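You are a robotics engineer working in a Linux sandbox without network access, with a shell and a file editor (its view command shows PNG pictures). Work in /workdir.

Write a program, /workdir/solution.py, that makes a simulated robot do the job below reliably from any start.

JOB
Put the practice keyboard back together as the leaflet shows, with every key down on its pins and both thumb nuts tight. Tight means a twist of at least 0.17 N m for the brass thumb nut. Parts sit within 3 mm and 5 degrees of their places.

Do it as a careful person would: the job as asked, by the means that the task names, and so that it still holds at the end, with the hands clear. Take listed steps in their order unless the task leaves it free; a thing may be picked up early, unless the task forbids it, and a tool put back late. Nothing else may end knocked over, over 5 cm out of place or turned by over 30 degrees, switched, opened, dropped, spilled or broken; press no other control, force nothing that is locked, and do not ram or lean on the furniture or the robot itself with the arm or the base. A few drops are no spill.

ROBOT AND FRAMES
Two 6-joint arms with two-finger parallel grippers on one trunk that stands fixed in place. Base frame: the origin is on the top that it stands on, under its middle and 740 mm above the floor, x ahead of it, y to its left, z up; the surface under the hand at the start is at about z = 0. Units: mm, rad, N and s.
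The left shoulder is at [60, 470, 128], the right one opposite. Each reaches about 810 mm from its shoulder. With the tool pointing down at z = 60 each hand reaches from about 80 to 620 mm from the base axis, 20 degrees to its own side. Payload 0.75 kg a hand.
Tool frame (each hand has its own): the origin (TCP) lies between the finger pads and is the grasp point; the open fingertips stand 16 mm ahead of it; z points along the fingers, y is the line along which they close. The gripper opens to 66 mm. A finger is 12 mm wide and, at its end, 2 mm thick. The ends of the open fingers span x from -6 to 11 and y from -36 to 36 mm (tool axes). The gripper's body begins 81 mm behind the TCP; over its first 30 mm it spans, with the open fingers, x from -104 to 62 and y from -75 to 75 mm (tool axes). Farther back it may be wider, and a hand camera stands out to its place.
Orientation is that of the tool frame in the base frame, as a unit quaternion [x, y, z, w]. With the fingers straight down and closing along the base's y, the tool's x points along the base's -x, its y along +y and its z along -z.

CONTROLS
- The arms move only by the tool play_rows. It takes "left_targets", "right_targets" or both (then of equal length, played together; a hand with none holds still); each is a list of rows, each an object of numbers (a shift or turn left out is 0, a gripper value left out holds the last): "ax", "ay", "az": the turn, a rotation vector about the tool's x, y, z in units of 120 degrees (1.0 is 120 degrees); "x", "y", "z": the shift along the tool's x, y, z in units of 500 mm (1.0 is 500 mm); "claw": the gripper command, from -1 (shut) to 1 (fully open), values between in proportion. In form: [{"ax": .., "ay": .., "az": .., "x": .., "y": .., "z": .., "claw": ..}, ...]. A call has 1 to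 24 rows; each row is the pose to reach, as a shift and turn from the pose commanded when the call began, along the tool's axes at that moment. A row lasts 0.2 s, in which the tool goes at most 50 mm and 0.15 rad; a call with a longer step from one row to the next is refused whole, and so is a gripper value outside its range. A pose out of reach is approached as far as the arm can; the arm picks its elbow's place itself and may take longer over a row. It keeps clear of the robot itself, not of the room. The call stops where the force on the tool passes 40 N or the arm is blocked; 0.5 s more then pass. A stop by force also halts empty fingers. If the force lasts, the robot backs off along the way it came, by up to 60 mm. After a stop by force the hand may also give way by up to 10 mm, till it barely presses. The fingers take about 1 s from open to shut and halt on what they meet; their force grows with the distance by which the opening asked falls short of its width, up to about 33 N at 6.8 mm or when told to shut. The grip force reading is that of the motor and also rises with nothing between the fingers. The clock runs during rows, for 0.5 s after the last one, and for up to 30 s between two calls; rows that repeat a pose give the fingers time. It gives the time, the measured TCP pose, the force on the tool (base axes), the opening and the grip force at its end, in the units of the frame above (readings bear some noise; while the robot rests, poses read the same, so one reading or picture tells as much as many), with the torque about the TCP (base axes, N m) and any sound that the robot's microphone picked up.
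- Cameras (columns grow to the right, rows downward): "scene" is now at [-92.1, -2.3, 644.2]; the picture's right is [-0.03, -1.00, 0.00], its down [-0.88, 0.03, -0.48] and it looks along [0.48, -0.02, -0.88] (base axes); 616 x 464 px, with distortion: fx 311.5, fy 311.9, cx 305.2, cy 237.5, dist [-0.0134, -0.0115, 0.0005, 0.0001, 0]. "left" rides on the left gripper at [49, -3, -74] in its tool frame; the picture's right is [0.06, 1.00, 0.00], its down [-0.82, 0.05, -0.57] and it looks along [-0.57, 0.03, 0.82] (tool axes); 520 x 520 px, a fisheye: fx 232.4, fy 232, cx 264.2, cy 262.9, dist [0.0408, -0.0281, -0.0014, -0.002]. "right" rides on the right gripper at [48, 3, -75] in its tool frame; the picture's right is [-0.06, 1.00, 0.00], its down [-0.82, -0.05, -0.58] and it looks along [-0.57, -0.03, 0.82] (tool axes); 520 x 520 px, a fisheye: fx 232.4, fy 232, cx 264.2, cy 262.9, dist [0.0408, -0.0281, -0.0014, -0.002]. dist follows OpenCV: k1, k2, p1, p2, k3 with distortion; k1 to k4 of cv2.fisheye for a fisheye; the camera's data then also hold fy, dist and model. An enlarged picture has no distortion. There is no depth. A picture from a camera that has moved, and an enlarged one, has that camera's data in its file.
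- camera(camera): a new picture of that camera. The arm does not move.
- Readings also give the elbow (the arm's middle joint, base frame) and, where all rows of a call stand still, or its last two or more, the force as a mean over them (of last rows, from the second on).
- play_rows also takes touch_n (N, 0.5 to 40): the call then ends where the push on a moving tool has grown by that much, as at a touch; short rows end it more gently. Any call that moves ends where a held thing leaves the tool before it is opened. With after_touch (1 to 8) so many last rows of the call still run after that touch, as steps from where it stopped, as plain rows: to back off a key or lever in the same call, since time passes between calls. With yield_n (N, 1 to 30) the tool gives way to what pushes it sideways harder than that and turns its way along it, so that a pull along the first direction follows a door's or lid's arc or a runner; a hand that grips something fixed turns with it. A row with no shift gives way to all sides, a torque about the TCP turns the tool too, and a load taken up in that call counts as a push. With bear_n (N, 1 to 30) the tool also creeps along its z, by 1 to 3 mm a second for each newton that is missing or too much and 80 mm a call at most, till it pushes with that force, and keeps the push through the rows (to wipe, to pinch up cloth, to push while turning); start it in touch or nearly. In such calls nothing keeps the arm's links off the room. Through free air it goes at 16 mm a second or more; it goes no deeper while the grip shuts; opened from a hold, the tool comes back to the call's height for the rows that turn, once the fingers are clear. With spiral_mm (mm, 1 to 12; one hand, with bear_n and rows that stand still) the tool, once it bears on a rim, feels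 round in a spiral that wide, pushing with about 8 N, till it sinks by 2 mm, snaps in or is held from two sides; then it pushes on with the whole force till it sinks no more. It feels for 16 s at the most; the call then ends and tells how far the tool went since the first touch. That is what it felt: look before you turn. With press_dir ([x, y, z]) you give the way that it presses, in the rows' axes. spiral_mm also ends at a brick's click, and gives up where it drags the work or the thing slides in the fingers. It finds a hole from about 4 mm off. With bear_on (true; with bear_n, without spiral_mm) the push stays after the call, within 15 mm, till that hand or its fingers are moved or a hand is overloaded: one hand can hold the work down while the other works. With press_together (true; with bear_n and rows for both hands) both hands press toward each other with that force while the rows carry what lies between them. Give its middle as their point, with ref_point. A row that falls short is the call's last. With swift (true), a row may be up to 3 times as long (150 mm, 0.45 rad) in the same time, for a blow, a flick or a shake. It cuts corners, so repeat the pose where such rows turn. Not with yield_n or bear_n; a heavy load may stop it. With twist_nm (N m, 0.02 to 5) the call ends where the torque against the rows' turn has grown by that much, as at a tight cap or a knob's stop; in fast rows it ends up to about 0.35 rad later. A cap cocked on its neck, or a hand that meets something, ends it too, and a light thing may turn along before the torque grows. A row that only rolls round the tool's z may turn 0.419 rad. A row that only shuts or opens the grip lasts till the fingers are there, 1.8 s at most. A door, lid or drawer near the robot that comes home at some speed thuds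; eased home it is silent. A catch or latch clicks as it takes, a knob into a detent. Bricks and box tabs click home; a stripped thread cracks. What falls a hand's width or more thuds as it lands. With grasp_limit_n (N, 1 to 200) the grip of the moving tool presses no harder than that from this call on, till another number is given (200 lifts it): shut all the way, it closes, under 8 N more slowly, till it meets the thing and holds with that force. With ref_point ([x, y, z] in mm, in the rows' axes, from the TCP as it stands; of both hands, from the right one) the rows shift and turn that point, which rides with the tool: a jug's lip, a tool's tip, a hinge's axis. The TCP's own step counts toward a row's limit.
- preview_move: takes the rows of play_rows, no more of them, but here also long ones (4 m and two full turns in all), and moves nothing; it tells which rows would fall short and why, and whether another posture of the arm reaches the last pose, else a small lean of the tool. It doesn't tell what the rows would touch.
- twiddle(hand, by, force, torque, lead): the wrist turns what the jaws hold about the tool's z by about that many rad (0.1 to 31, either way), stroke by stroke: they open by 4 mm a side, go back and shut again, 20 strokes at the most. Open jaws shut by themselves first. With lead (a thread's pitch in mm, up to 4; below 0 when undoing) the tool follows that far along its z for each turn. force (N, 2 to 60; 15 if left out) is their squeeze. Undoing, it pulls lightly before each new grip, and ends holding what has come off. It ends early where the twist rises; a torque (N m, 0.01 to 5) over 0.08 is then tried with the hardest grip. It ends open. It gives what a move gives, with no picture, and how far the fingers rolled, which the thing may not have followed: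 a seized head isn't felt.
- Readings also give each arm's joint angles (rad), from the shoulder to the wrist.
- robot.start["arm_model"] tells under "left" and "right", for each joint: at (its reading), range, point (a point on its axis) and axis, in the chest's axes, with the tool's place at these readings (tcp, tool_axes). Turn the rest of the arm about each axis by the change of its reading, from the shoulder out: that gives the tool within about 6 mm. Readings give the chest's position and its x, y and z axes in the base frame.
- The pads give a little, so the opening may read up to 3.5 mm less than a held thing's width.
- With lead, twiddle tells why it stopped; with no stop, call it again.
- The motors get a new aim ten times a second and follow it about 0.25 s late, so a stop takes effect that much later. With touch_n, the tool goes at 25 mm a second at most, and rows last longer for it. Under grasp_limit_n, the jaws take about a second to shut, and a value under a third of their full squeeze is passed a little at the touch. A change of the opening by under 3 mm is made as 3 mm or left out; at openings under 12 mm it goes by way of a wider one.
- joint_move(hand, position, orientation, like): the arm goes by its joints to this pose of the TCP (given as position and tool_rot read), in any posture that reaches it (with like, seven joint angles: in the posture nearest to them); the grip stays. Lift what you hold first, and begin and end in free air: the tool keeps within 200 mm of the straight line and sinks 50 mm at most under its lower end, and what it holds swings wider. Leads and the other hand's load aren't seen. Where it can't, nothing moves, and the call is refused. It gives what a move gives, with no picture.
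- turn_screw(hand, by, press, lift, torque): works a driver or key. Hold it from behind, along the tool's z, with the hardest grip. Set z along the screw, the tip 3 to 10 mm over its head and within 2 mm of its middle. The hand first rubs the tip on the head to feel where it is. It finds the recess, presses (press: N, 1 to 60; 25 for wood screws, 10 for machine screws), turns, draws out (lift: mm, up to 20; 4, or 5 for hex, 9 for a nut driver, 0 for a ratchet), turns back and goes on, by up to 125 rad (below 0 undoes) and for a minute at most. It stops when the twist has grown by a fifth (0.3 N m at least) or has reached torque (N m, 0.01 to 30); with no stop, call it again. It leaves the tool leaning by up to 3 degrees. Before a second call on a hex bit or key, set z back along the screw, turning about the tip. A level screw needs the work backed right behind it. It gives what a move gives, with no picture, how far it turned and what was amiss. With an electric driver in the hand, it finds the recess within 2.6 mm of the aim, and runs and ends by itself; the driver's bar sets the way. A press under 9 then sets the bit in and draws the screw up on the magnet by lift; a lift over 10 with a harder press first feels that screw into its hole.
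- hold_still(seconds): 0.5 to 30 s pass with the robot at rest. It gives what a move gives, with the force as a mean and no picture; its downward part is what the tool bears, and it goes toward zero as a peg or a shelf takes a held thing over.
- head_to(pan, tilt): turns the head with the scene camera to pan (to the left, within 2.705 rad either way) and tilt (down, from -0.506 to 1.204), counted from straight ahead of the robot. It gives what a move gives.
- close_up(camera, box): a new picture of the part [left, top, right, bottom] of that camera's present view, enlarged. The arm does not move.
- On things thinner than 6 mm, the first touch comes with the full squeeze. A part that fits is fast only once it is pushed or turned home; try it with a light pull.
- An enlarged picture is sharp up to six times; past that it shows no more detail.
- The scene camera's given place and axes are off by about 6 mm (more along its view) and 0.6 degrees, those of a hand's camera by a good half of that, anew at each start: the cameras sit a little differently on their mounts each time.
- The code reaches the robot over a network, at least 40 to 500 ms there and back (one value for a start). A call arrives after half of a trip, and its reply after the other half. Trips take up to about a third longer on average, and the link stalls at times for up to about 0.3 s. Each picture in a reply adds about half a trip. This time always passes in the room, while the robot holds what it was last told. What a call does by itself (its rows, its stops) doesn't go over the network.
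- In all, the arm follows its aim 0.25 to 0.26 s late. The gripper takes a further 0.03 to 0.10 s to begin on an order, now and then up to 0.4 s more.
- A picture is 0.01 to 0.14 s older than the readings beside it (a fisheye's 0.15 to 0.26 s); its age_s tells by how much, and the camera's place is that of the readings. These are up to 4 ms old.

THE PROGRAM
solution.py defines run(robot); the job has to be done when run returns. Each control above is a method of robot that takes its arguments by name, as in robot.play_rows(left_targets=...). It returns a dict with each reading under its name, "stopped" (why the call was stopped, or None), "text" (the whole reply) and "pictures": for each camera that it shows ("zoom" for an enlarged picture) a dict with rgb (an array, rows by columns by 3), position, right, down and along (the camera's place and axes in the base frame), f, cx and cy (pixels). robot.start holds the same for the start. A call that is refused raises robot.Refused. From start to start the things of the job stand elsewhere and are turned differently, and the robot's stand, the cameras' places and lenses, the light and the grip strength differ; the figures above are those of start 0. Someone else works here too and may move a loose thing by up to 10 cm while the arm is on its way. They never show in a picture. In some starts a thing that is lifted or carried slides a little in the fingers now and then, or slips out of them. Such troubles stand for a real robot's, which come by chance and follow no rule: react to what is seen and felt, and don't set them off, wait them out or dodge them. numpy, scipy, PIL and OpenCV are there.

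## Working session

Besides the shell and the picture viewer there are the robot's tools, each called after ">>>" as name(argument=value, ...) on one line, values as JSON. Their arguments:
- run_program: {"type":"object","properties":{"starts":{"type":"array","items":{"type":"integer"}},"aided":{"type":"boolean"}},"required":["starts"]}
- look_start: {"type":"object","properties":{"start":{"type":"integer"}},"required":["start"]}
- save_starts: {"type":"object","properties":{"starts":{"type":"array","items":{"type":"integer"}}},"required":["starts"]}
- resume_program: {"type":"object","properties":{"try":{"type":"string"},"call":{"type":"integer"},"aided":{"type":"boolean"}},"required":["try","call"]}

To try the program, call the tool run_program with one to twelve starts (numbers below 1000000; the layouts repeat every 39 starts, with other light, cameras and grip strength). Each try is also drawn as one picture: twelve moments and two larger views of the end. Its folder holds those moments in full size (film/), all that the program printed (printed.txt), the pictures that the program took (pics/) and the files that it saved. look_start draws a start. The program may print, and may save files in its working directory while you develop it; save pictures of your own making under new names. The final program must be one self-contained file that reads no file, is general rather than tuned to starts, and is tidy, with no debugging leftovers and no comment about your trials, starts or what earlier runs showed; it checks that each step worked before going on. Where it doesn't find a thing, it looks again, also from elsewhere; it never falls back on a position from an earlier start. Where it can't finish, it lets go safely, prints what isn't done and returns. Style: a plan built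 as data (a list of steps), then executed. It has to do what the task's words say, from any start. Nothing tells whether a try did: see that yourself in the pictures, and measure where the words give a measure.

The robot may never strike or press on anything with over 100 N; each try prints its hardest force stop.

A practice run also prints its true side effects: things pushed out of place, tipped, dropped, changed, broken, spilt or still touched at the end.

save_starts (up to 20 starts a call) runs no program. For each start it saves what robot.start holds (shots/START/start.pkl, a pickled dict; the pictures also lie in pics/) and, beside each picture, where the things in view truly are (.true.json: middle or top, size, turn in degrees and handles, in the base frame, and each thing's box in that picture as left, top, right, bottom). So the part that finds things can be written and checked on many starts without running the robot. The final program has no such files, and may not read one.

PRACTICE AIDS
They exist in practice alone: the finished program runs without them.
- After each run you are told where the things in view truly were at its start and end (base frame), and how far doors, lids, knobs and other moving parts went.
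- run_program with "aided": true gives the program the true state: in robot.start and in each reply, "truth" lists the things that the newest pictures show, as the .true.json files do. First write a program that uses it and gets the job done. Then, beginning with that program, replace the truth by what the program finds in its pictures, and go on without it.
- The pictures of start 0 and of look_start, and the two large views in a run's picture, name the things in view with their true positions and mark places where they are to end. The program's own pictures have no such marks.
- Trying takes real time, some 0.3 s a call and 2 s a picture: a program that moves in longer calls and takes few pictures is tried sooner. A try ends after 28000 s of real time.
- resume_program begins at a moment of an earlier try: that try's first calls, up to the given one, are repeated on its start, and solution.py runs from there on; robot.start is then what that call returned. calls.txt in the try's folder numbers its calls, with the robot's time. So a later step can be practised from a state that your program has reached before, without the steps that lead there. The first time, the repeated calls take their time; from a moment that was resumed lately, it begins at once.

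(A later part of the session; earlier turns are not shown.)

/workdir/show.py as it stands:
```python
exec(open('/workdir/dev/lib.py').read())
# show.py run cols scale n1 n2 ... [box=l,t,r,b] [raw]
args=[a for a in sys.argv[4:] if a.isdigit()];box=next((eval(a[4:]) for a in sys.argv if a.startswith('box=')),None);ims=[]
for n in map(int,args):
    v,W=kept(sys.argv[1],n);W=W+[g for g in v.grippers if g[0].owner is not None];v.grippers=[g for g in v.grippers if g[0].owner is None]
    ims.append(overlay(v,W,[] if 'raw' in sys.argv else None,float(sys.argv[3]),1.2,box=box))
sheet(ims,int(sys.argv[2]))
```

```bash
cd /workdir && W=170 ./tr 033_start186 4560 4645 "  frame " | cut -c1-170 | tail -36;  W=170 ./tr 033_start186 4719 5000 "  frame \|glide\|grip " | cut -c1-170 | tail -50; grep -n " frame \[" runs/033_start186/log.txt | head -2; python show.py 033_start186 3 0.7 463 465 466
```

```text
4563 grip left 17.0 22.7 19.3 None
4606 stroke False 2.70 0.2 21.6 13.7 [3.7, -4.3, -0.4]
4606 helper [356.23 -93.09 78.3 ] [-1.2, -0.9, 17.4]
4611 grip left 0 21.6 23.9 None
4614 pull 2.720 0.10 21.3
4617 pull 2.740 0.11 21.3
4620 pull 2.760 0.13 21.3
4622 pull 2.780 0.15 21.1
4625 pull 2.800 0.17 21.1
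4628 pull 2.820 0.16 21.1
4631 pull 2.840 0.20 20.8
4635 pull 2.860 0.21 20.8
4638 pull 2.880 0.22 20.8
4642 pull 2.900 0.26 20.8
4645 pull 2.920 0.24 20.8

4719 travel left [280. 470. 280.] via 2 margin 7.0 q [-0.02 -0.49 1.87 0.01 1.8 0.03]
4721 follow left [-13. -0. 4. 7. 2. -1.] [1.78 0.75]
4721 travel right [ 280. -470. 280.] via 2 margin 7.0 q [ 0.01 -0.5 1.87 0.01 1.78 -0.02]
4727 follow right [ 10. 0. 2. 9. -10. -8.] [4.28 1.33] [k468]
4733 == tightening the left thumb nut t 2693.8 call 1621
4733 travel right [357. -94. 118.] via 2 margin 7.0 q [ 0.94 0.2 1.74 -0.01 0.82 -2.7 ]
4739 follow right [ 0. -14. 7. -3. -4. 14.] [4.59 0.94]
4747 travel left [482. 112. 146.] via 2 margin 7.0 q [0.71 0.72 0.75 0.01 1.7 2.7 ]
4759 follow left [ -3. 4. -15. -4. 10. -3.] [3.36 0.22]
4772 sight thumb nut 0.65 84 [-0.17 -0.11 0.8 -0.01 0.01 0. ] [k469] [k470]
4772 NUT 1.21 [-1.11 0.32 28.17 0.21 0.12 -0.15] [441.21 10.48 -0.8 ]
4812 STOP left stopped in row 17 (left hand): the torque grew by the amount asked; the commanded pose is now the measured one [-4.1, 2.9, -3.2] 21.6
4812 stroke True -0.84 -0.12 21.6 13.2 [-4.1, 2.9, -3.2]
4815 helper [357.94 -95.48 78.83] [3.7, 4.1, 5.9]
4822 pull -0.818 0.18 21.3
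4824 pull -0.798 0.24 21.3
4827 pull -0.778 0.23 21.3
4830 pull -0.758 0.22 21.3
4833 pull -0.738 0.26 21.3
4836 pull -0.718 0.27 21.3
4839 pull -0.698 0.28 21.6
4842 pull -0.678 0.30 21.6
4865 sight thumb nut 0.64 95 [-0.18 -0.08 0.08 -0. -0.05 -0. ] [k471] [k472]
4865 NUT 0.96 [ -5.07 2.76 41. 0.96 -2.11 -113.88] [441.32 10.48 -0.73]
4865 == tightening the right thumb nut t 2755.4 call 1658
4865 travel left [382. 129. 117.] via 2 margin 7.0 q [ 0.83 0.16 1.8 -0. 0.83 2.7 ]
4867 follow left [ 0. -16. -16. -9. 5. 9.] [13.3 1.61]
4876 travel right [460. -99. 149.] via 2 margin 7.0 q [ 0.77 0.68 0.8 0.01 1.66 -2.7 ]
4882 follow right [ -4. -29. 18. 0. -6. -7.] [10.61 0.99]
4895 sight thumb nut 0.58 102 [-0.21 -0.08 0.91 -0.01 -0.02 -0. ] [k473] [k474]
4895 NUT 6.91 [ 3.28 0.51 35.73 0.54 -0.52 0.09] [440.2 8.99 -1.26]
4940 stroke False 2.70 0.1 21.9 8.8 [3.1, 3.7, 0.7]
4940 helper [381.03 129.67 78.57] [-1.5, 1.4, 15.3]
4957 sight thumb nut 0.62 103 [ 0.08 0.03 -0.19 -0.05 0.01 0. ] [k475] [k476]
4957 NUT 5.86 [ 1.11 1.87 3.11 0.27 -0.07 -0.7 ] [438.82 9.35 -0.48]
4984 stroke False 2.70 0.07 21.9 8.3 [-0.5, -0.6, 0.4]
4984 helper [381.16 129.36 78.68] [-2.0, 2.2, 14.5]
6:  24 frame [421.84  25.87  -0.  ] -0.01132933287448843 0.5345159331592988 0.697235938895411
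```

View /workdir/pics/tmp.png

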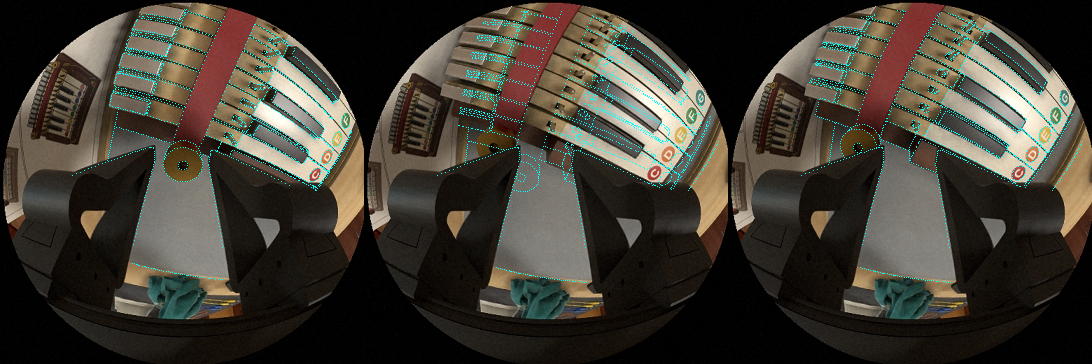

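```bash
cd /workdir; wc -l src/*; cat src/jl_nut.py
```

```text
   170 src/a_geom.py
   181 src/b_shape.py
   128 src/c_parts.py
    58 src/cg_grip.py
   188 src/d_fit.py
    85 src/e_kin.py
   220 src/f_find.py
   197 src/g_arm.py
   234 src/h_bench.py
   179 src/i_route.py
   307 src/j_skills.py
   203 src/jk_seat.py
   147 src/jl_nut.py
    54 src/k_plan.py
  2351 total
# --------------------------------------------------------------- tightening

# Half a stroke in rad and the thread's pitch in mm; the twist in N m that a nut gets, and the least that will do
# where the fingers slide round it under that; the force in N with which the other hand holds the frame down.
STROKE, LEAD, FULL_TWIST, ENOUGH_TWIST, HOLD_DOWN = 2.7, 1.0, 0.28, 0.22, 6.0


def hold_frame(bench, arm):
    """Sets a hand's fingertips on the cheek at its side, so that the frame neither slides nor turns along."""

    def tool(above):
        spot = apply(bench.frame, (CHEEK_X, SIDE_Y * arm.chain.sign, BASE_TOP + CHEEK.bounds[1, 2] + above))
        return arm.pointing(spot, TIP[2] + 1.5, 22, arm.chain.sign * STROKE)

    bench.travel(arm, tool(40))
    bench.sight_frame(bench.look(arm))
    arm.grip(0)
    for above in (22, 12, 5):
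        arm.glide(tool(above))
    arm.glide(tool(0), press=HOLD_DOWN)
    if apart(arm.pose(), tool(0))[0] > 6:
        raise Trouble(f'the {arm.side} hand missed the cheek')


class Screwing:
    """Runs a nut down its stud, stroke by stroke; its height counts from the rail."""

    def __init__(self, bench, place):
        self.bench, self.place, self.nut = bench, place, bench.seated(place)
        self.arm = bench.arms[int(place.pose[1, 3] < 0)]
        self.idle_twists, self.wanted = [0.06], FULL_TWIST

    @property
    def height(self):
        return self.nut.at[2, 3] - self.place.pose[2, 3] + THREAD

    def tool(self, above=0.0):
        """The tool's pose over the nut at the start of a stroke, as upright as the arm's reach allows."""
        head = apply(self.nut.T, NUT_HEAD) + above * Z
        for tilt in np.arange(0, 20, 0.5):
            T = self.arm.pointing(head, TIP[2] - 2, tilt, self.arm.chain.sign * STROKE)
            if self.arm.room(T) > 0.3:
                return T
        raise Trouble(f'the {self.place.name} is out of reach')

    def look(self):
        view = self.bench.look(self.arm)
        self.bench.sight_frame(view, without=self.nut)
        if self.bench.sight([view] + self.bench.glance(self.nut), self.nut, spread((0.7, 0.7, 1.5), 0.5)) < 0.3:
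            raise Trouble(f'the {self.place.name} is not made out on its stud')
        self.nut.at = shifted(self.place.pose, (self.height - THREAD) * Z)
        log(' NUT %.2f' % self.height, step_between(self.tool(), self.arm.pose()) * [1, 1, 1, 57.3, 57.3, 57.3], self.bench.frame[:3, 3])  # dbg

    def come_down(self):
        self.bench.travel(self.arm, self.tool(45))
        self.arm.grip(NUT_WIDTH + 14)
        self.arm.glide(self.tool(30))
        self.look()
        self.arm.glide(self.tool(18))
        self.arm.glide(self.tool(9))

    def grip(self, squash):
        """Takes the nut, with the fingers at its head and the hand on its axis; they shut by squash mm more than it allows."""
        for attempt in range(4):
            off = apply(inv(self.arm.pose()), self.tool()[:3, 3])
            if np.all(np.abs(off) < np.array([1.2, 2.0, 2.5]) * (2 if attempt == 3 else 1)):
                break
            if attempt == 3:
                raise Trouble(f"the hand doesn't get to the {self.place.name}")
            if off[2] < 4:
                self.arm.glide(self.tool(5))
            self.arm.glide(self.tool())
        self.arm.grip(NUT_WIDTH - squash)
        self.check_grip()
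        self.arm.bear_down(3 if self.height > THREAD - 1.2 else 0)

    def check_grip(self):
        if self.arm.squeeze < 3 or self.arm.gap < NUT_WIDTH - 4.5:
            raise Trouble(f'the fingers lost the {self.place.name}')

    def release(self):
        self.arm.bear_down(0)
        self.arm.grip(NUT_WIDTH + 11)

    def pull_up(self):
        """Turns on in small steps with the hardest grip, as long as the nut resists; tells whether it got tight."""
        self.arm.grip(0)
        twists, friction = [0.0], np.median(self.idle_twists)
        while self.arm.rolled < STROKE + 0.25 and len(twists) < 18:
            self.arm.roll(0.02, 0.03)
            self.check_grip()
            twists.append(self.arm.twist - friction)
            log('  pull %.3f %.2f' % (self.arm.rolled, twists[-1]), self.arm.gap)  # dbg
            if sum(twists[-3:]) / 3 > self.wanted:
                return True
            if len(twists) > 4 and np.mean(twists[-2:]) < 0.08:
                break
        if max(twists) > ENOUGH_TWIST:
            self.wanted = max(self.wanted - 0.02, ENOUGH_TWIST)
        return False

    def stroke(self, careful):
        """One stroke, slow and with a firm grip if the nut may come to sit; tells whether it got tight."""
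        self.grip(6 if careful else 3.5)
        stopped = self.arm.roll(STROKE - self.arm.rolled, 0.12 if careful else 0.4, twist_nm=0.12)
        log('  stroke', stopped, '%.2f' % self.arm.rolled, self.arm.twist, self.arm.gap, self.arm.squeeze, self.arm.reply[self.arm.side + '_ft_force'])  # dbg
        self.check_grip()
        if stopped:
            self.arm.other.bear_down(HOLD_DOWN)
        log('  helper', self.arm.other.pose()[:3, 3], self.arm.reply[self.arm.other.side + '_ft_force'])  # dbg
        return (stopped or self.arm.twist > 0.19) and self.pull_up()

    def run_down(self):
        """Strokes till the nut is tight; one that binds while still high is backed off."""
        least = self.height
        for _ in range(16):
            tight = self.stroke(careful=least < 2.4)
            run = LEAD * (self.arm.rolled + STROKE) / (2 * np.pi)
            if tight and self.height - run > 2.5:
                self.arm.roll(-STROKE - self.arm.rolled, 0.2)
                tight, run = False, 0.0
            self.release()
            self.nut.at = shifted(self.nut.at, -min(run, self.height) * Z)
            if tight:
                return
            self.arm.roll(-STROKE - self.arm.rolled, 0.4)
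            self.idle_twists.append(-self.arm.twist)
            self.look()
            least = min(least - run, self.height)
        raise Trouble(f"the {self.place.name} doesn't get tight")


def tighten(bench, place):
    work = Screwing(bench, place)
    helper = work.arm.other
    hold_frame(bench, helper)
    work.come_down()
    work.run_down()
    work.arm.grip(OPEN)
    work.arm.glide(shifted(backed(work.arm.pose(), 25), 8 * unit(work.arm.chain.shoulder - work.nut.middle)))
    helper.glide(shifted(helper.pose(), 35 * Z))
    helper.grip(OPEN)
    work.look()
    if work.height > 2:
        raise Trouble(f'the {place.name} is not down on the rail')
```

```bash
cd /workdir; cat src/g_arm.py; cat build.sh
```

```text
# ----------------------------------------------------------------- the arms

ERROR_SPREAD = np.r_[[0.04] * 6, 8, 8, spread(3.5, 0.4)]
# For each joint: how far it trails its command and how much that scatters, in rad, and its stiffness in N mm per rad.
FRICTION = np.array([5.8, 12.5, 8.8, 2.2, 2.5, 5.0]) / 1000
SCATTER = np.array([1.5, 2.2, 4.0, 2.0, 4.0, 2.8]) / 1000
STIFFNESS = np.array([150, 150, 90, 30, 30, 10]) * 1000.0
# How far in mm and degrees a rough move may end from its goal before its command is doubted, and before it has failed.
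ASTRAY, FAILED = (17, 2.6), (35, 6)


class Trouble(Exception):
    """Something went otherwise than planned; the step may be tried again."""


class Arm:
    """One arm: its readings, their calibrated errors, and moves that allow for the friction in its joints.

    q are the joint angles as read and aim those last commanded.  lag holds, for each joint, its offset from its
    command and its friction, as learned from the last moves.  Poses are true ones, in the bench's world; mishaps
    are those from which it went for a part and didn't get it.
    """

    def __init__(self, robot, side):
        self.robot, self.side, self.chain, self.other = robot, side, Chain(robot.start, side), None
        self._read(robot.start)
        self.mount = inv(self.chain.pose(self.q)) @ View(robot.start['pictures'][side]).T
        self.errors, self.sightings, self.mishaps = np.zeros(len(ERROR_SPREAD)), [], []
        self.lag = np.c_[np.zeros(6), FRICTION]
        self.lag_doubt = np.array([np.diag([0.004, 0.2 * f]) ** 2 for f in FRICTION])
        self.aim = self._command(self.q)

    def _read(self, reply):
        self.q, self.gap = self.chain.angles(reply), reply[self.side + '_finger_gap']
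        self.reply = reply

    def _sag(self, q):
        """How far the joints hang below their command."""
        points = self.chain.forward(q)[1]
        return np.array([0, np.hypot(*(points[3] - points[1])[:2]) / 24000, np.hypot(*(points[3] - points[2])[:2]) / 30000, 0, 0, 0])

    def pose(self, q=None, errors=None):
        errors = self.errors if errors is None else errors
        return shifted(self.chain.pose((self.q if q is None else q) + errors[:6]), np.r_[errors[6:8], 0])

    def eye(self, q=None, errors=None):
        """The pose of the hand's camera."""
        errors = self.errors if errors is None else errors
        return self.pose(q, errors) @ nudged(self.mount, errors[8:], self.mount[:3, 3])

    def solve(self, T):
        """The readings at which the tool has this pose, or None beyond reach."""
        q = None if T is None else self.chain.solve(shifted(T, -np.r_[self.errors[6:8], 0]))
        return None if q is None else (q - self.errors[:6] + np.pi) % (2 * np.pi) - np.pi

    def room(self, T):
        return self.chain.room(self.solve(T))

    def pointing(self, point, distance, tilt, roll, swing=0):
        """The pose that points at a point from a distance, with the roll joint at this angle; None beyond reach.

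        The tool leans by tilt degrees toward the shoulder, or toward a bearing that is swing degrees from it.
        """
        R = turn(Z, heading(self.chain.shoulder - point) + swing) @ turn(Y, tilt) @ DOWN
        q = self.solve(backed(pose(point, R), distance))
        return None if q is None else self.pose(np.r_[q[:5], roll])

    def learn(self, eye, pivot):
        """Improves the errors of the joints, the base and the camera's mount with the camera's true pose just now."""
        self.sightings.append((self.q, eye, pivot))

        def misses(x):
            steps = [step_between(self.eye(q, x * ERROR_SPREAD), T, point) for q, T, point in self.sightings]
            return np.r_[(steps / spread(0.3, 0.12)).ravel(), x]

        result = least_squares(misses, self.errors / ERROR_SPREAD, loss='soft_l1', f_scale=2.0)
        self.errors = result.x * ERROR_SPREAD
        log('learn', self.side, 'rms %.2f' % np.sqrt(np.mean(result.fun ** 2)), self.errors[:6] * 1000, self.errors[6:11], np.degrees(self.errors[11:]))  # dbg

    def _run(self, rows, **options):
        """Plays rows and tells why they were stopped, if they were; both arms then hold the poses that they read."""
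        reply = self.robot.play_rows(**{self.side + '_targets': rows}, **options)
        for arm in (self, self.other):
            arm._read(reply)
            if reply['stopped']:
                arm._take_aim(arm.q - 0.2 * arm._sag(arm.q))
        if reply['stopped']:  # dbg
            log('STOP', self.side, self.reply['stopped'], self.reply[self.side + '_ft_force'], self.gap)  # dbg
        return reply['stopped']

    def _take_aim(self, aim):
        """Notes a command that is only roughly known."""
        self.aim, self.lag[:, 0] = aim, 0
        self.lag_doubt += np.diag([0.005, 0]) ** 2

    def _command(self, q):
        return q - self._sag(q) - self.lag[:, 0]

    def play(self, aims):
        """Plays these joint commands, with as many rows between them as their distance needs."""
        path = [self.aim]
        for aim in aims:
            start, count = path[-1], 0
            while True:
                count += 1
                steps = np.linspace(start, aim, count + 1)
                poses = [self.chain.pose(q) for q in steps]
                if not any(beyond(a, b, (40, 8)) for a, b in zip(poses, poses[1:])):
                    break
                count += count // 3
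            path += list(steps[1:])
        for done in range(1, len(path), 24):
            origin, rows = inv(self.chain.pose(self.aim)), []
            for aim in path[done:done + 24]:
                D = origin @ self.chain.pose(aim)
                values = np.r_[D[:3, 3] / 500, turn_vector(D[:3, :3]) / np.radians(120)]
                rows.append(dict(zip(('x', 'y', 'z', 'ax', 'ay', 'az'), values.tolist())))
            if why := self._run(rows):
                raise Trouble(f'the {self.side} arm was stopped: {why}')
            self.aim = aim

    def follow(self, path):
        """Goes roughly through these joint angles, in free air; ending far off, it has lost track of its command."""
        self.play([self._command(q) for q in (*path, path[-1])])
        self.lag_doubt += np.diag([0.003, 0.0005]) ** 2
        log('  follow', self.side, ((self.q - path[-1]) * 1000).round(), np.array(apart(self.pose(), self.pose(path[-1]))))  # dbg
        if beyond(self.pose(), self.pose(path[-1]), ASTRAY):
            self._take_aim(self.q - self._sag(self.q))
            self.play([self._command(path[-1])] * 2)
            log('  ASTRAY', self.side, ((self.q - path[-1]) * 1000).round())  # dbg
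        if beyond(self.pose(), self.pose(path[-1]), FAILED):
            self._take_aim(self.q - self._sag(self.q))
            raise Trouble(f"the {self.side} arm didn't get where it was sent")

    def reach(self, T):
        q = self.solve(T)
        if self.chain.room(q) < 0:
            raise Trouble(f'a pose is out of the reach of the {self.side} arm')
        return q

    def glide(self, T, press=None):
        """Goes to T in a straight line; each joint that has to move first takes up its friction.

        Where the tool may be in touch, press is the force in N with which it is to bear down.
        """
        start = self.pose()
        shares = np.linspace(0, 1, int(apart(start, T)[0] / 6) + 3)
        path = [self.q] + [self.reach(blend(start, T, share)) for share in (*shares[1:], 1)]
        way = np.sign(path[-1] - self.q) * (np.abs(path[-1] - self.q) > SCATTER / 2)
        lead = way * self.lag[:, 1] - (press or 0) * self.chain.jacobian(self.q)[1][2] / STIFFNESS
        self.play([self._command(q) + lead for q in path])
        if press is None:
            self._note_lag(way, np.clip(self.q - path[-1], -3 * SCATTER, 3 * SCATTER))
        log('  glide', self.side, press, step_between(T, self.pose()) * [1, 1, 1, 57.3, 57.3, 57.3], ((self.q - path[-1]) * 1000).round(), 'F', self.reply[self.side + '_ft_force'])  # dbg

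    def _note_lag(self, way, miss):
        """A Kalman update of each joint's offset and friction, from how far it missed its goal when going this way."""
        effect = np.c_[np.abs(way), -way]
        shared = np.einsum('jab,jb->ja', self.lag_doubt, effect)
        gain = shared / (np.sum(shared * effect, 1) + SCATTER ** 2)[:, None]
        self.lag = np.clip(self.lag + gain * miss[:, None], -0.025, 0.025)
        self.lag_doubt += np.diag([0.0005, 0.0001]) ** 2 - gain[:, :, None] * shared[:, None, :]

    def bear_down(self, force):
        """Stays where it is, and bears down with this force in N."""
        self.play([self._command(self.q) - force * self.chain.jacobian(self.q)[1][2] / STIFFNESS])

    @property
    def rolled(self):
        """How far the tool is told to turn about its z, the way that tightens a nut."""
        return -self.chain.sign * self.aim[5]

    @property
    def twist(self):
        return self.reply[self.side + '_wrist_torque'][2]

    @property
    def squeeze(self):
        return self.reply[self.side + '_grasp_force']

    def roll(self, by, step, **options):
        """Turns the tool about its z in rows of up to this step; tells whether it was stopped on the way."""
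        count = int(abs(by) / step) + 1
        for done in range(0, count, 24):
            angles = by / count * np.arange(1, min(24, count - done) + 1)
            if self._run([{'az': angle / np.radians(120)} for angle in angles.tolist()], **options):
                return True
            self.aim = self.aim - self.chain.sign * angles[-1] * np.eye(6)[5]
        return False

    def grip(self, gap):
        """Opens the fingers to this gap, or shuts them with all their force."""
        claw = float(np.clip(2 * gap / OPEN - 1, -1, 1))
        self._run([{'claw': claw}] * 3)
        log('  grip', self.side, round(gap, 1), self.gap, self.reply[self.side + '_grasp_force'], self.reply['stopped'])  # dbg


#!/bin/bash
# build.sh final | build.sh [extra dev file | python statement]
cd /workdir
if [ "$1" = final ]; then cat src/*.py | grep -v '# dbg$' | sed 's/  # fin$//' > solution.py
else (cat src/*.py | grep -v '# fin$'; cat dev/debug.py; for a in "$@"; do if [ -f "$a" ]; then cat "$a"; else echo "$a"; fi; done) > solution.py; fi
python -c "import ast;ast.parse(open('solution.py').read())" && wc -l solution.py
```

```bash
cd /workdir; cat src/h_bench.py src/i_route.py
```

```text
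# ---------------------------------------------------------------- the bench

TRAVEL_HEIGHT = 120.0
GAZES = (dict(pan=0, tilt=0.98), dict(pan=0.12, tilt=0.9), dict(pan=-0.12, tilt=1.05))
MAT_AT, LEAFLET_AT = pose((-65, 0, 0)), pose((128, 0, 0))


class Part:
    """A part and what is known of it: it lies somewhere, is in a hand, or sits in the frame.

    at is its pose in the world, in its holder's tool frame or, once it has a place, in the key frame.
    """

    def __init__(self, bench, kind):
        self.bench, self.kind = bench, kind
        self.at = self.holder = self.place = None
        self.width, self.losses, self.last_seen, self.doubted = 0.0, 0, None, False

    def _base(self):
        return self.holder.pose() if self.holder else self.bench.frame if self.place else np.eye(4)

    @property
    def T(self):
        return self._base() @ self.at

    @property
    def body(self):
        return self.kind.shape, self.T

    @property
    def middle(self):
        return apply(self.T, self.kind.shape.middle)

    def put(self, T, holder=None, place=None):
        self.holder, self.place = holder, place
        self.at = None if T is None else inv(self._base()) @ T

    def lose(self):
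        self.last_seen, self.losses = self.middle, self.losses + 1
        self.put(None)


class Bench:
    """The robot's picture of the table, with the ways to look at it and to move about over it."""

    def __init__(self, robot):
        self.robot = robot
        left, right = self.arms = [Arm(robot, side) for side in ('left', 'right')]
        left.other, right.other = right, left
        self.parts = [Part(self, place.kind) for place in PLACES]
        self.frame, self.head, self.scene_error = None, None, np.eye(4)
        self.fixtures, self.gazes = [(STAND, np.eye(4))], list(GAZES)

    def held_by(self, arm):
        return next((part for part in self.parts if part.holder is arm), None)

    def seated(self, place):
        return next((part for part in self.parts if part.place is place), None)

    def missing(self, kind=None):
        return [part for part in self.parts if part.at is None and kind in (None, part.kind)]

    def keyboard(self, without=None):
        """The frame and the parts that sit in it."""
        if self.frame is None:
            return []
        return [(FRAME, self.frame)] + [part.body for part in self.parts if part.place and part is not without]

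    def surroundings(self, without=None):
        return self.fixtures + [part.body for part in self.parts if part.at is not None and not part.place and part is not without]

    def world(self, without=None):
        return self.keyboard(without) + self.surroundings(without)

    def grippers(self, *arms):
        return [body for arm in arms or self.arms for body in gripper(arm.pose(), arm.gap)]

    # ---- pictures

    def look(self, arm):
        view = View(self.robot.camera(camera=arm.side)['pictures'][arm.side])
        view.T, view.grippers = arm.eye(), self.grippers()
        return view

    def peer(self, point):
        """An empty hand's view of a point, past its fingers and from as nearly straight above as the arm can reach."""
        arm = self.arms[int(point[1] < 0)]
        self.park(arm.other)
        past = (point + 50 * unit(point - arm.chain.shoulder)) * [1, 1, 0]
        for drawn, tilt in product(np.arange(0, 1, 0.1), (0, 15, 30)):
            T = arm.pointing(past * (1 - drawn) + drawn * np.array([300, 150 * arm.chain.sign, 0]), 160, tilt, 0)
            if arm.room(T) > 0.1 and clearance(apply(T, OPEN_SKIN), self.world()) > 20:
                break
        self.travel(arm, T)
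        arm.grip(OPEN)
        return self.look(arm)

    def overview(self):
        """The work area as the head camera sees it, enlarged, with the hands out of the way."""
        for arm in self.arms:
            self.park(arm)
        self.robot.head_to(**self.gazes[0])
        self.head = whole = View(self.robot.camera(camera='scene')['pictures']['scene'])
        outline = whole.project([(x, y, 0) for x in WORK_AREA[0] for y in (*WORK_AREA[1], 0)])
        low, high = np.maximum(outline.min(0), 0), np.minimum(outline.max(0), whole.size)
        size = (high - low) / [3, 2]
        boxes = [np.r_[np.maximum(low + size * cell - 8, 0), np.minimum(low + size * np.add(cell, 1) + 8, whole.size)]
                 for cell in np.ndindex(3, 2)]
        view = mosaic([self.robot.close_up(camera='scene', box=box.tolist())['pictures']['zoom'] for box in boxes])
        view.T, view.grippers = self.scene_error @ view.T, self.grippers()
        return view

    def _register(self, view, doubt, without):
        """The motion that lays the keyboard on a picture of it, or None if it isn't made out there."""
        pivot, keyboard = apply(self.frame, FRAME.middle), self.keyboard(without)
        rest = self.surroundings() + ([without.body] if without and without.place else [])
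        rough = best_fit([view], keyboard, rest, doubt, pivot, 0.5, 4)
        if rough.score < 0.3:
            log('register failed %.2f' % rough.score)  # dbg
            keep('frame', view, self.world())  # dbg
            return None
        frame, *seated = ((shape, rough.motion @ T) for shape, T in keyboard)
        fine = fit([view], [frame], seated + rest, spread(0.7, 0.3), pivot, searches=0, reaches=(3, 2, 2))
        log('  frame %.2f %.2f' % (rough.score, fine.score), fine.count, step_between(np.eye(4), fine.motion @ rough.motion, pivot) * [1, 1, 1, 57.3, 57.3, 57.3])  # dbg
        return fine.motion @ rough.motion

    def sight_frame(self, view, without=None):
        """Measures the frame's pose anew from a picture."""
        for doubt in (spread(1.5, 0.4), spread((5, 5, 2), (0.5, 0.5, 1.5))):
            if (motion := self._register(view, doubt, without)) is not None:
                self.frame = motion @ self.frame
                return
        raise Trouble('the frame is not where it was')

    def find_frame(self, view):
        """Finds the frame again, in ever wider rings round where it was."""
        pivot, rest = apply(self.frame, FRAME.middle), self.surroundings()
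        for count in range(60):
            start = pose(16 * np.sqrt(count) * turn(Z, 137.5 * count)[0])
            result = fit([view], [(shape, start @ T) for shape, T in self.keyboard()], rest, spread((8, 8, 1), (0.2, 0.2, 3)),
                         apply(start, pivot), searches=3, limit=400)
            if result.score > 0.4:
                self.frame = result.motion @ start @ self.frame
                return self.sight_frame(view)
        raise Trouble('the frame was not found again')

    def glance(self, without=None):
        """A list with the head camera's enlarged view of the keyboard, set right by the frame; empty if that fails."""
        outline = self.head.project(apply(self.frame, np.vstack([FRAME.corners, FRAME.corners + 25 * Z])))
        box = np.r_[np.maximum(outline.min(0) - 3, 0), np.minimum(outline.max(0) + 3, self.head.size)]
        view = View(self.robot.close_up(camera='scene', box=box.tolist())['pictures']['zoom'])
        view.T, view.grippers = self.scene_error @ view.T, self.grippers()
        motion = self._register(view, spread(1.5, 0.4), without)
        if motion is None:
            return []
        view.T = inv(motion) @ view.T
        return [view]

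    def sight(self, views, part, doubt, tries=3, slide=0):
        """Measures a part's pose anew from pictures; gives the share of its edges that were found.

        For a held part, doubt counts along the tool's axes and about the pinch.  With slide, the last view is
        searched for a bar's ends as well, about so many mm either way.
        """
        shape, start = part.body
        still, about = self.world(part), part.holder.pose() @ pose(PINCH) if part.holder else pose(part.middle)

        def fitted(T, sigma):
            result = best_fit(views, [(shape, T)], still, sigma, about[:3, 3], 0.55, tries, about[:3, :3])
            return result.score, result.motion @ T

        score, T = fitted(start, doubt)
        if slide and part.kind in BARS:
            slid = fitted(shifted(T, slide_to_ends(views[-1], (shape, T), still, slide)), np.minimum(doubt, spread(1, 2.5)))
            log('  slide %.2f %.2f' % (score, slid[0]), apart(T, slid[1]))  # dbg
            if slid[0] > score - 0.03:
                score, T = slid
        log('  sight', part.kind.name, '%.2f' % score, step_between(start, T, part.middle) * [1, 1, 1, 57.3, 57.3, 57.3])  # dbg
        if score > 0.3:
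            part.put(T, part.holder, part.place)
        for view in views:  # dbg
            keep('sight', view, [part.body] + self.world(part))  # dbg
        return score

    # ---- moving about

    def skin(self, arm):
        """Points all over a hand and what it holds, in its tool frame."""
        part = self.held_by(arm)
        return np.vstack([gripper_skin(arm.gap)] + ([apply(part.at, part.kind.skin)] if part else []))

    def _raised(self, arm, q, height):
        """Joint angles like q, with the hand and its load at least this high, drawn in as far as that needs."""
        T = arm.pose(q)
        T = shifted(T, max(0, height - apply(T, self.skin(arm))[:, 2].min()) * Z)
        inward = unit((arm.chain.shoulder - T[:3, 3]) * [1, 1, 0])
        for drawn in range(0, 200, 10):
            raised = arm.solve(shifted(T, drawn * inward))
            if raised is not None and raised[2] > min(q[2], arm.chain.crook + 0.35):
                raised[[3, 5]] += 2 * np.pi * np.rint((q - raised)[[3, 5]] / (2 * np.pi))
                return np.clip(raised, *(arm.chain.range + [0.05, -0.05]).T)
        return q

    def _margin(self, arm, path, skin, bodies):
        """The least clearance along a path, beyond what is wanted there; less is wanted close to its ends."""
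        steps = [q for a, b in zip(path, path[1:]) for q in np.linspace(a, b, int(np.abs(b - a).max() / 0.07) + 4)]
        poses = [arm.pose(q) for q in steps]
        found = np.array([min(clearance(apply(T, skin), bodies), arm.chain.leeway(q) + 15) for q, T in zip(steps, poses)])
        ends = [found[end] - 2 + 0.15 * np.array([np.sum(apart(T, poses[end])) for T in poses]) for end in (0, -1)]
        return np.min(found - np.minimum(np.minimum(*ends), 18))

    def travel(self, arm, T):
        """Takes a hand to about this pose by a way that keeps it and its load clear of everything."""
        goal = arm.reach(T)
        skin, bodies = self.skin(arm), self.world(self.held_by(arm)) + self.grippers(arm.other)
        paths = [] if beyond(arm.pose(), T, (90, 40)) or np.abs(goal - arm.q).max() > 1 else [[]]
        aside = arm.solve(pose((260, 330 * arm.chain.sign, 260), DOWN))
        for height in TRAVEL_HEIGHT + np.array([0, 50, 110]):
            out, back = self._raised(arm, arm.q, height), self._raised(arm, goal, height)
            paths += [[out, back], [out, np.r_[aside[:5], out[5]], np.r_[aside[:5], back[5]], back]]
        best = -np.inf, None
        for via in paths:
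            best = max(best, (self._margin(arm, [arm.q, *via, goal], skin, bodies), via), key=first)
            if best[0] >= 0:
                break
        log('  travel', arm.side, T[:3, 3].round(), 'via', len(best[1]), 'margin %.1f' % best[0], 'q', goal)  # dbg
        arm.follow([*best[1], goal])

    def park(self, arm):
        T = pose((280, 470 * arm.chain.sign, 280), DOWN)
        if apart(arm.pose(), T)[0] > 40:
            self.travel(arm, T)


# -------------------------------------------------------- grasps and routes

LEANS = (0, 15, -15, 30, -30)
SPARE_GAP, RELEASE_GAP, CLOTH_HEIGHT, HAND_OVER_COST = 18.0, 6.0, 60.0, 7.0

# The tool's pose in the part's frame, the part's width between the fingers, and how little the grasp is liked.
Grasp = namedtuple('Grasp', 'tool width cost')
# An arm takes the part with a grasp: from the other hand, which then holds it at the meeting pose, or from where it
# lies, with the tool tilted sideways by some degrees if something stands close beside it.
Leg = namedtuple('Leg', 'arm grasp meeting tilt', defaults=(None, 0))


def nut_grasps():
    """Grasps across a nut's head: from above, and aslant for one that lies on its side."""
    for lean, yaw in product((0, 6, -6, 12, -12, 48, -48, 60, -60, 72, -72), range(0, 360, 30)):
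        R = turn(Z, yaw) @ turn(Y, lean) @ DOWN
        yield Grasp(pose(NUT_HEAD - R @ PINCH, R), NUT_WIDTH, abs(lean) / 20 + 2 * (lean < -20))


def bar_grasps(kind):
    """Grasps across a part from each of its long faces, with the camera to either end and the tool leaning or not."""
    skin = kind.shape.skin(1.5)
    for face, (rank, station), depth in product(ANY_FACE, enumerate(kind.stations), kind.depths):
        section = skin[np.abs(skin[:, 0] - station) < 6] @ face.T
        top, depth = section[:, 2].max(), min(depth, np.ptp(section[:, 2]) - 1.5)
        across = section[section[:, 2] > top - depth, 1]
        for yaw, lean in product((0, 180), LEANS):
            R = turn(Z, yaw) @ turn(Y, lean) @ DOWN
            point = np.array([station, (across.min() + across.max()) / 2, top - depth + 5.5 * abs(R[2, 0])])
            cost = 0.5 * rank + abs(lean) / 20 + 0.15 * (12 - depth)
            tool, width = pose(R=face.T) @ pose(point - R @ TIP, R), np.ptp(across)
            if min(FINGERS[s].distance(apply(inv(tool), skin) - s * (width / 2 + 2.5) * Y).min() for s in (1, -1)) > 2:
                yield Grasp(tool, width, cost)


@cache
def grasps_of(kind):
    return sorted(nut_grasps() if kind.round else bar_grasps(kind), key=lambda grasp: grasp.cost)


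def strain(arm, poses, least=1.0):
    """How little an arm likes these poses for their nearness to its limits or to its mishaps; infinite if it can't keep them.

    least scales the margin that it has to keep from those limits.
    """
    total = 0.0
    for T in poses:
        q = arm.solve(T)
        if arm.chain.room(q) < 0.1 * least or q[2] - arm.chain.crook < 0.22 * least or arm.chain.leeway(q) < 3 * least:
            return np.inf
        mishaps = sum(not beyond(T, before, (15, 12)) for before in arm.mishaps)
        total = max(total, 12 * (0.55 - q[2] + arm.chain.crook), 8 * (0.25 - arm.chain.room(q)), 4 * mishaps)
    return total


def taking_pose(part, leg):
    T = part.T @ leg.grasp.tool @ pose(TIP, turn(X, leg.tilt)) @ pose(-TIP)
    return shifted(T, 0.3 * leg.grasp.width * abs(np.radians(leg.tilt)) * Z)


def room_beside(points, bodies):
    """Clearance of these points, up to 5 mm, from all but the table and the mat."""
    return clearance(points[points[:, 2] > 5], [body for body in bodies if body[0] is not MAT], 5.0)


def pick(bench, arm, part, grasp):
    """The cost of picking a part up with this grasp, and the leg that does it."""
    best = np.inf, None
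    for tilt in (0, 7, -7):
        leg = Leg(arm, grasp, tilt=tilt)
        T, cost = taking_pose(part, leg), grasp.cost + 0.3 * abs(tilt)
        cost += 12 * abs((part.T @ grasp.tool)[2, 1])
        if T[2, 2] < -0.72 and cost < best[0]:
            cost += strain(arm, [T, backed(T, 65), shifted(T, 45 * Z)]) + 0.3 * max(0, CLOTH_HEIGHT - apply(T, PALM_SKIN)[:, 2].min())
            if cost < best[0]:
                skin, bodies = apply(T, gripper_skin(grasp.width + SPARE_GAP / 2)), bench.world(part)
                if clearance(skin, bodies, 1.0) > 0.3:
                    best = min(best, (cost + 0.8 * (5 - room_beside(skin, bodies)), leg), key=first)
    return best


def hover_height(place):
    """How far above its place a part is lined up: clear of what guides it, and of the keys."""
    return max(place.entry + 3, KEY_SEAT + KEY_HEIGHT + 4 - place.pose[2, 3])


def release_height(bench, part, tool, width):
    """How far above this pose the tool has to stay for its fingers to open."""
    skin, bodies = apply(tool, gripper_skin(width + RELEASE_GAP)), bench.world(part)
    low, high = -0.4, 32.0
    while high - low > 0.6:
        height = 0.0 if low < 0 else (low + high) / 2
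        low, high = (low, height) if clearance(skin + height * Z, bodies, 2.0) > 1.0 else (height, high)
    return high


def seating(bench, arm, part, grasp, place, drops):
    """The least cost of seating a part held so, and the pose in the frame that it then gets.

    drops remembers the release heights that were already worked out.
    """
    best = np.inf, None
    if len(part.kind.alike) == 1 and (grasp.tool[0, 3] > -15 or grasp.tool[0, 0] < 0):
        return best
    for seat in (place.pose @ alike for alike in part.kind.alike):
        tool = bench.frame @ seat @ grasp.tool
        if tool[2, 2] < (-0.2 if part.kind.round else -0.75) and abs(tool[2, 1]) < 0.2:
            cost = strain(arm, [tool, shifted(tool, (hover_height(place) + 10) * Z)], 0.6 if part.holder is arm else 1)
            if cost < best[0]:
                tag = tuple(np.rint(4 * tool + 0.123).ravel())
                if tag not in drops:
                    drops[tag] = release_height(bench, part, tool, grasp.width)
                best = min(best, (cost + 0.3 * drops[tag] if drops[tag] < place.entry + (1 if part.holder is arm else -2) else np.inf, seat), key=first)
    return best


def meeting_pose(bench, part, giver, held, taken):
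    """A pose of the part in which both hands can hold it with these grasps, or None."""
    tools = {giver: held.tool, giver.other: taken.tool}
    left, right = (tools[arm] for arm in bench.arms)
    up, across = -unit(left[:3, 2] + right[:3, 2]), apply(left, -200 * Z) - apply(right, -200 * Z)
    if np.linalg.norm(across) < 200 or left[:3, 2] @ right[:3, 2] < -0.3:
        return None
    skin, ease = gripper_skin(taken.width + SPARE_GAP), 3 * (part.holder is giver)
    for T in (taken.tool, backed(taken.tool, 30)):
        if min(shape.distance(apply(inv(B) @ T, skin)).min() for shape, B in gripper(held.tool, held.width + SPARE_GAP)) < 14 - ease:
            return None
    across = unit(across - up * (up @ across))
    level = pose(R=np.array([np.cross(across, up), across, up])) @ pose(-(left[:3, 3] + right[:3, 3]) / 2)
    for (x, z), yaw in product(((200, 130), (160, 130), (240, 140), (180, 180)), (0, 25, -25, 50, -50)):
        T = pose((x, 0, z), turn(Z, yaw)) @ level
        if all(strain(arm, [T @ tool, backed(T @ tool, 65)]) < 1 + ease / 2 for arm, tool in tools.items()):
            points = np.vstack([apply(T @ left, skin), apply(T @ right, skin), apply(T, part.kind.skin)])
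            if clearance(points, bench.world(part)) > 22 - ease:
                return T
    return None


def holding(part):
    return Grasp(inv(part.at), part.width, 0.0)


def route(bench, part, place):
    """The cheapest legs, with up to two hand-overs, after which a hand can seat the part; with their cost."""
    grasps, drops = grasps_of(part.kind), {}

    def cheapest(options):
        return sorted((option for option in options if option[0] < np.inf), key=first)

    def handed(one, two):
        meeting = None if one.arm is two.arm else meeting_pose(bench, part, one.arm, one.grasp, two.grasp)
        return None if meeting is None else two._replace(meeting=meeting)

    if part.holder:
        starts = [(0.0, Leg(part.holder, holding(part)))]
    else:
        starts = cheapest(pick(bench, arm, part, grasp) for arm, grasp in product(bench.arms, grasps))
    best = np.inf, []
    for cost, leg in starts:
        if cost < best[0]:
            best = min(best, (cost + seating(bench, leg.arm, part, leg.grasp, place, drops)[0], [leg]), key=first)
    if best[0] < HAND_OVER_COST + 4 or part.kind.round:
        return best
    ends = cheapest((grasp.cost + seating(bench, arm, part, grasp, place, drops)[0], Leg(arm, grasp))
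                    for arm, grasp in product(bench.arms, grasps))
    for cost, start, end in cheapest((a + b + HAND_OVER_COST, start, end) for (a, start), (b, end) in product(starts, ends)):
        if cost >= best[0]:
            return best
        if leg := handed(start, end):
            return cost, [start, leg]
    for grasp, arm in product(grasps, bench.arms):
        between = Leg(arm, grasp)
        out = next(((cost, start, leg) for cost, start in starts[:40] if (leg := handed(start, between))), None)
        back = out and next(((cost, leg) for cost, end in ends[:40] if (leg := handed(between, end))), None)
        if back:
            return min(best, (out[0] + grasp.cost + back[0] + 2 * HAND_OVER_COST, [*out[1:], back[1]]), key=first)
    return best
```

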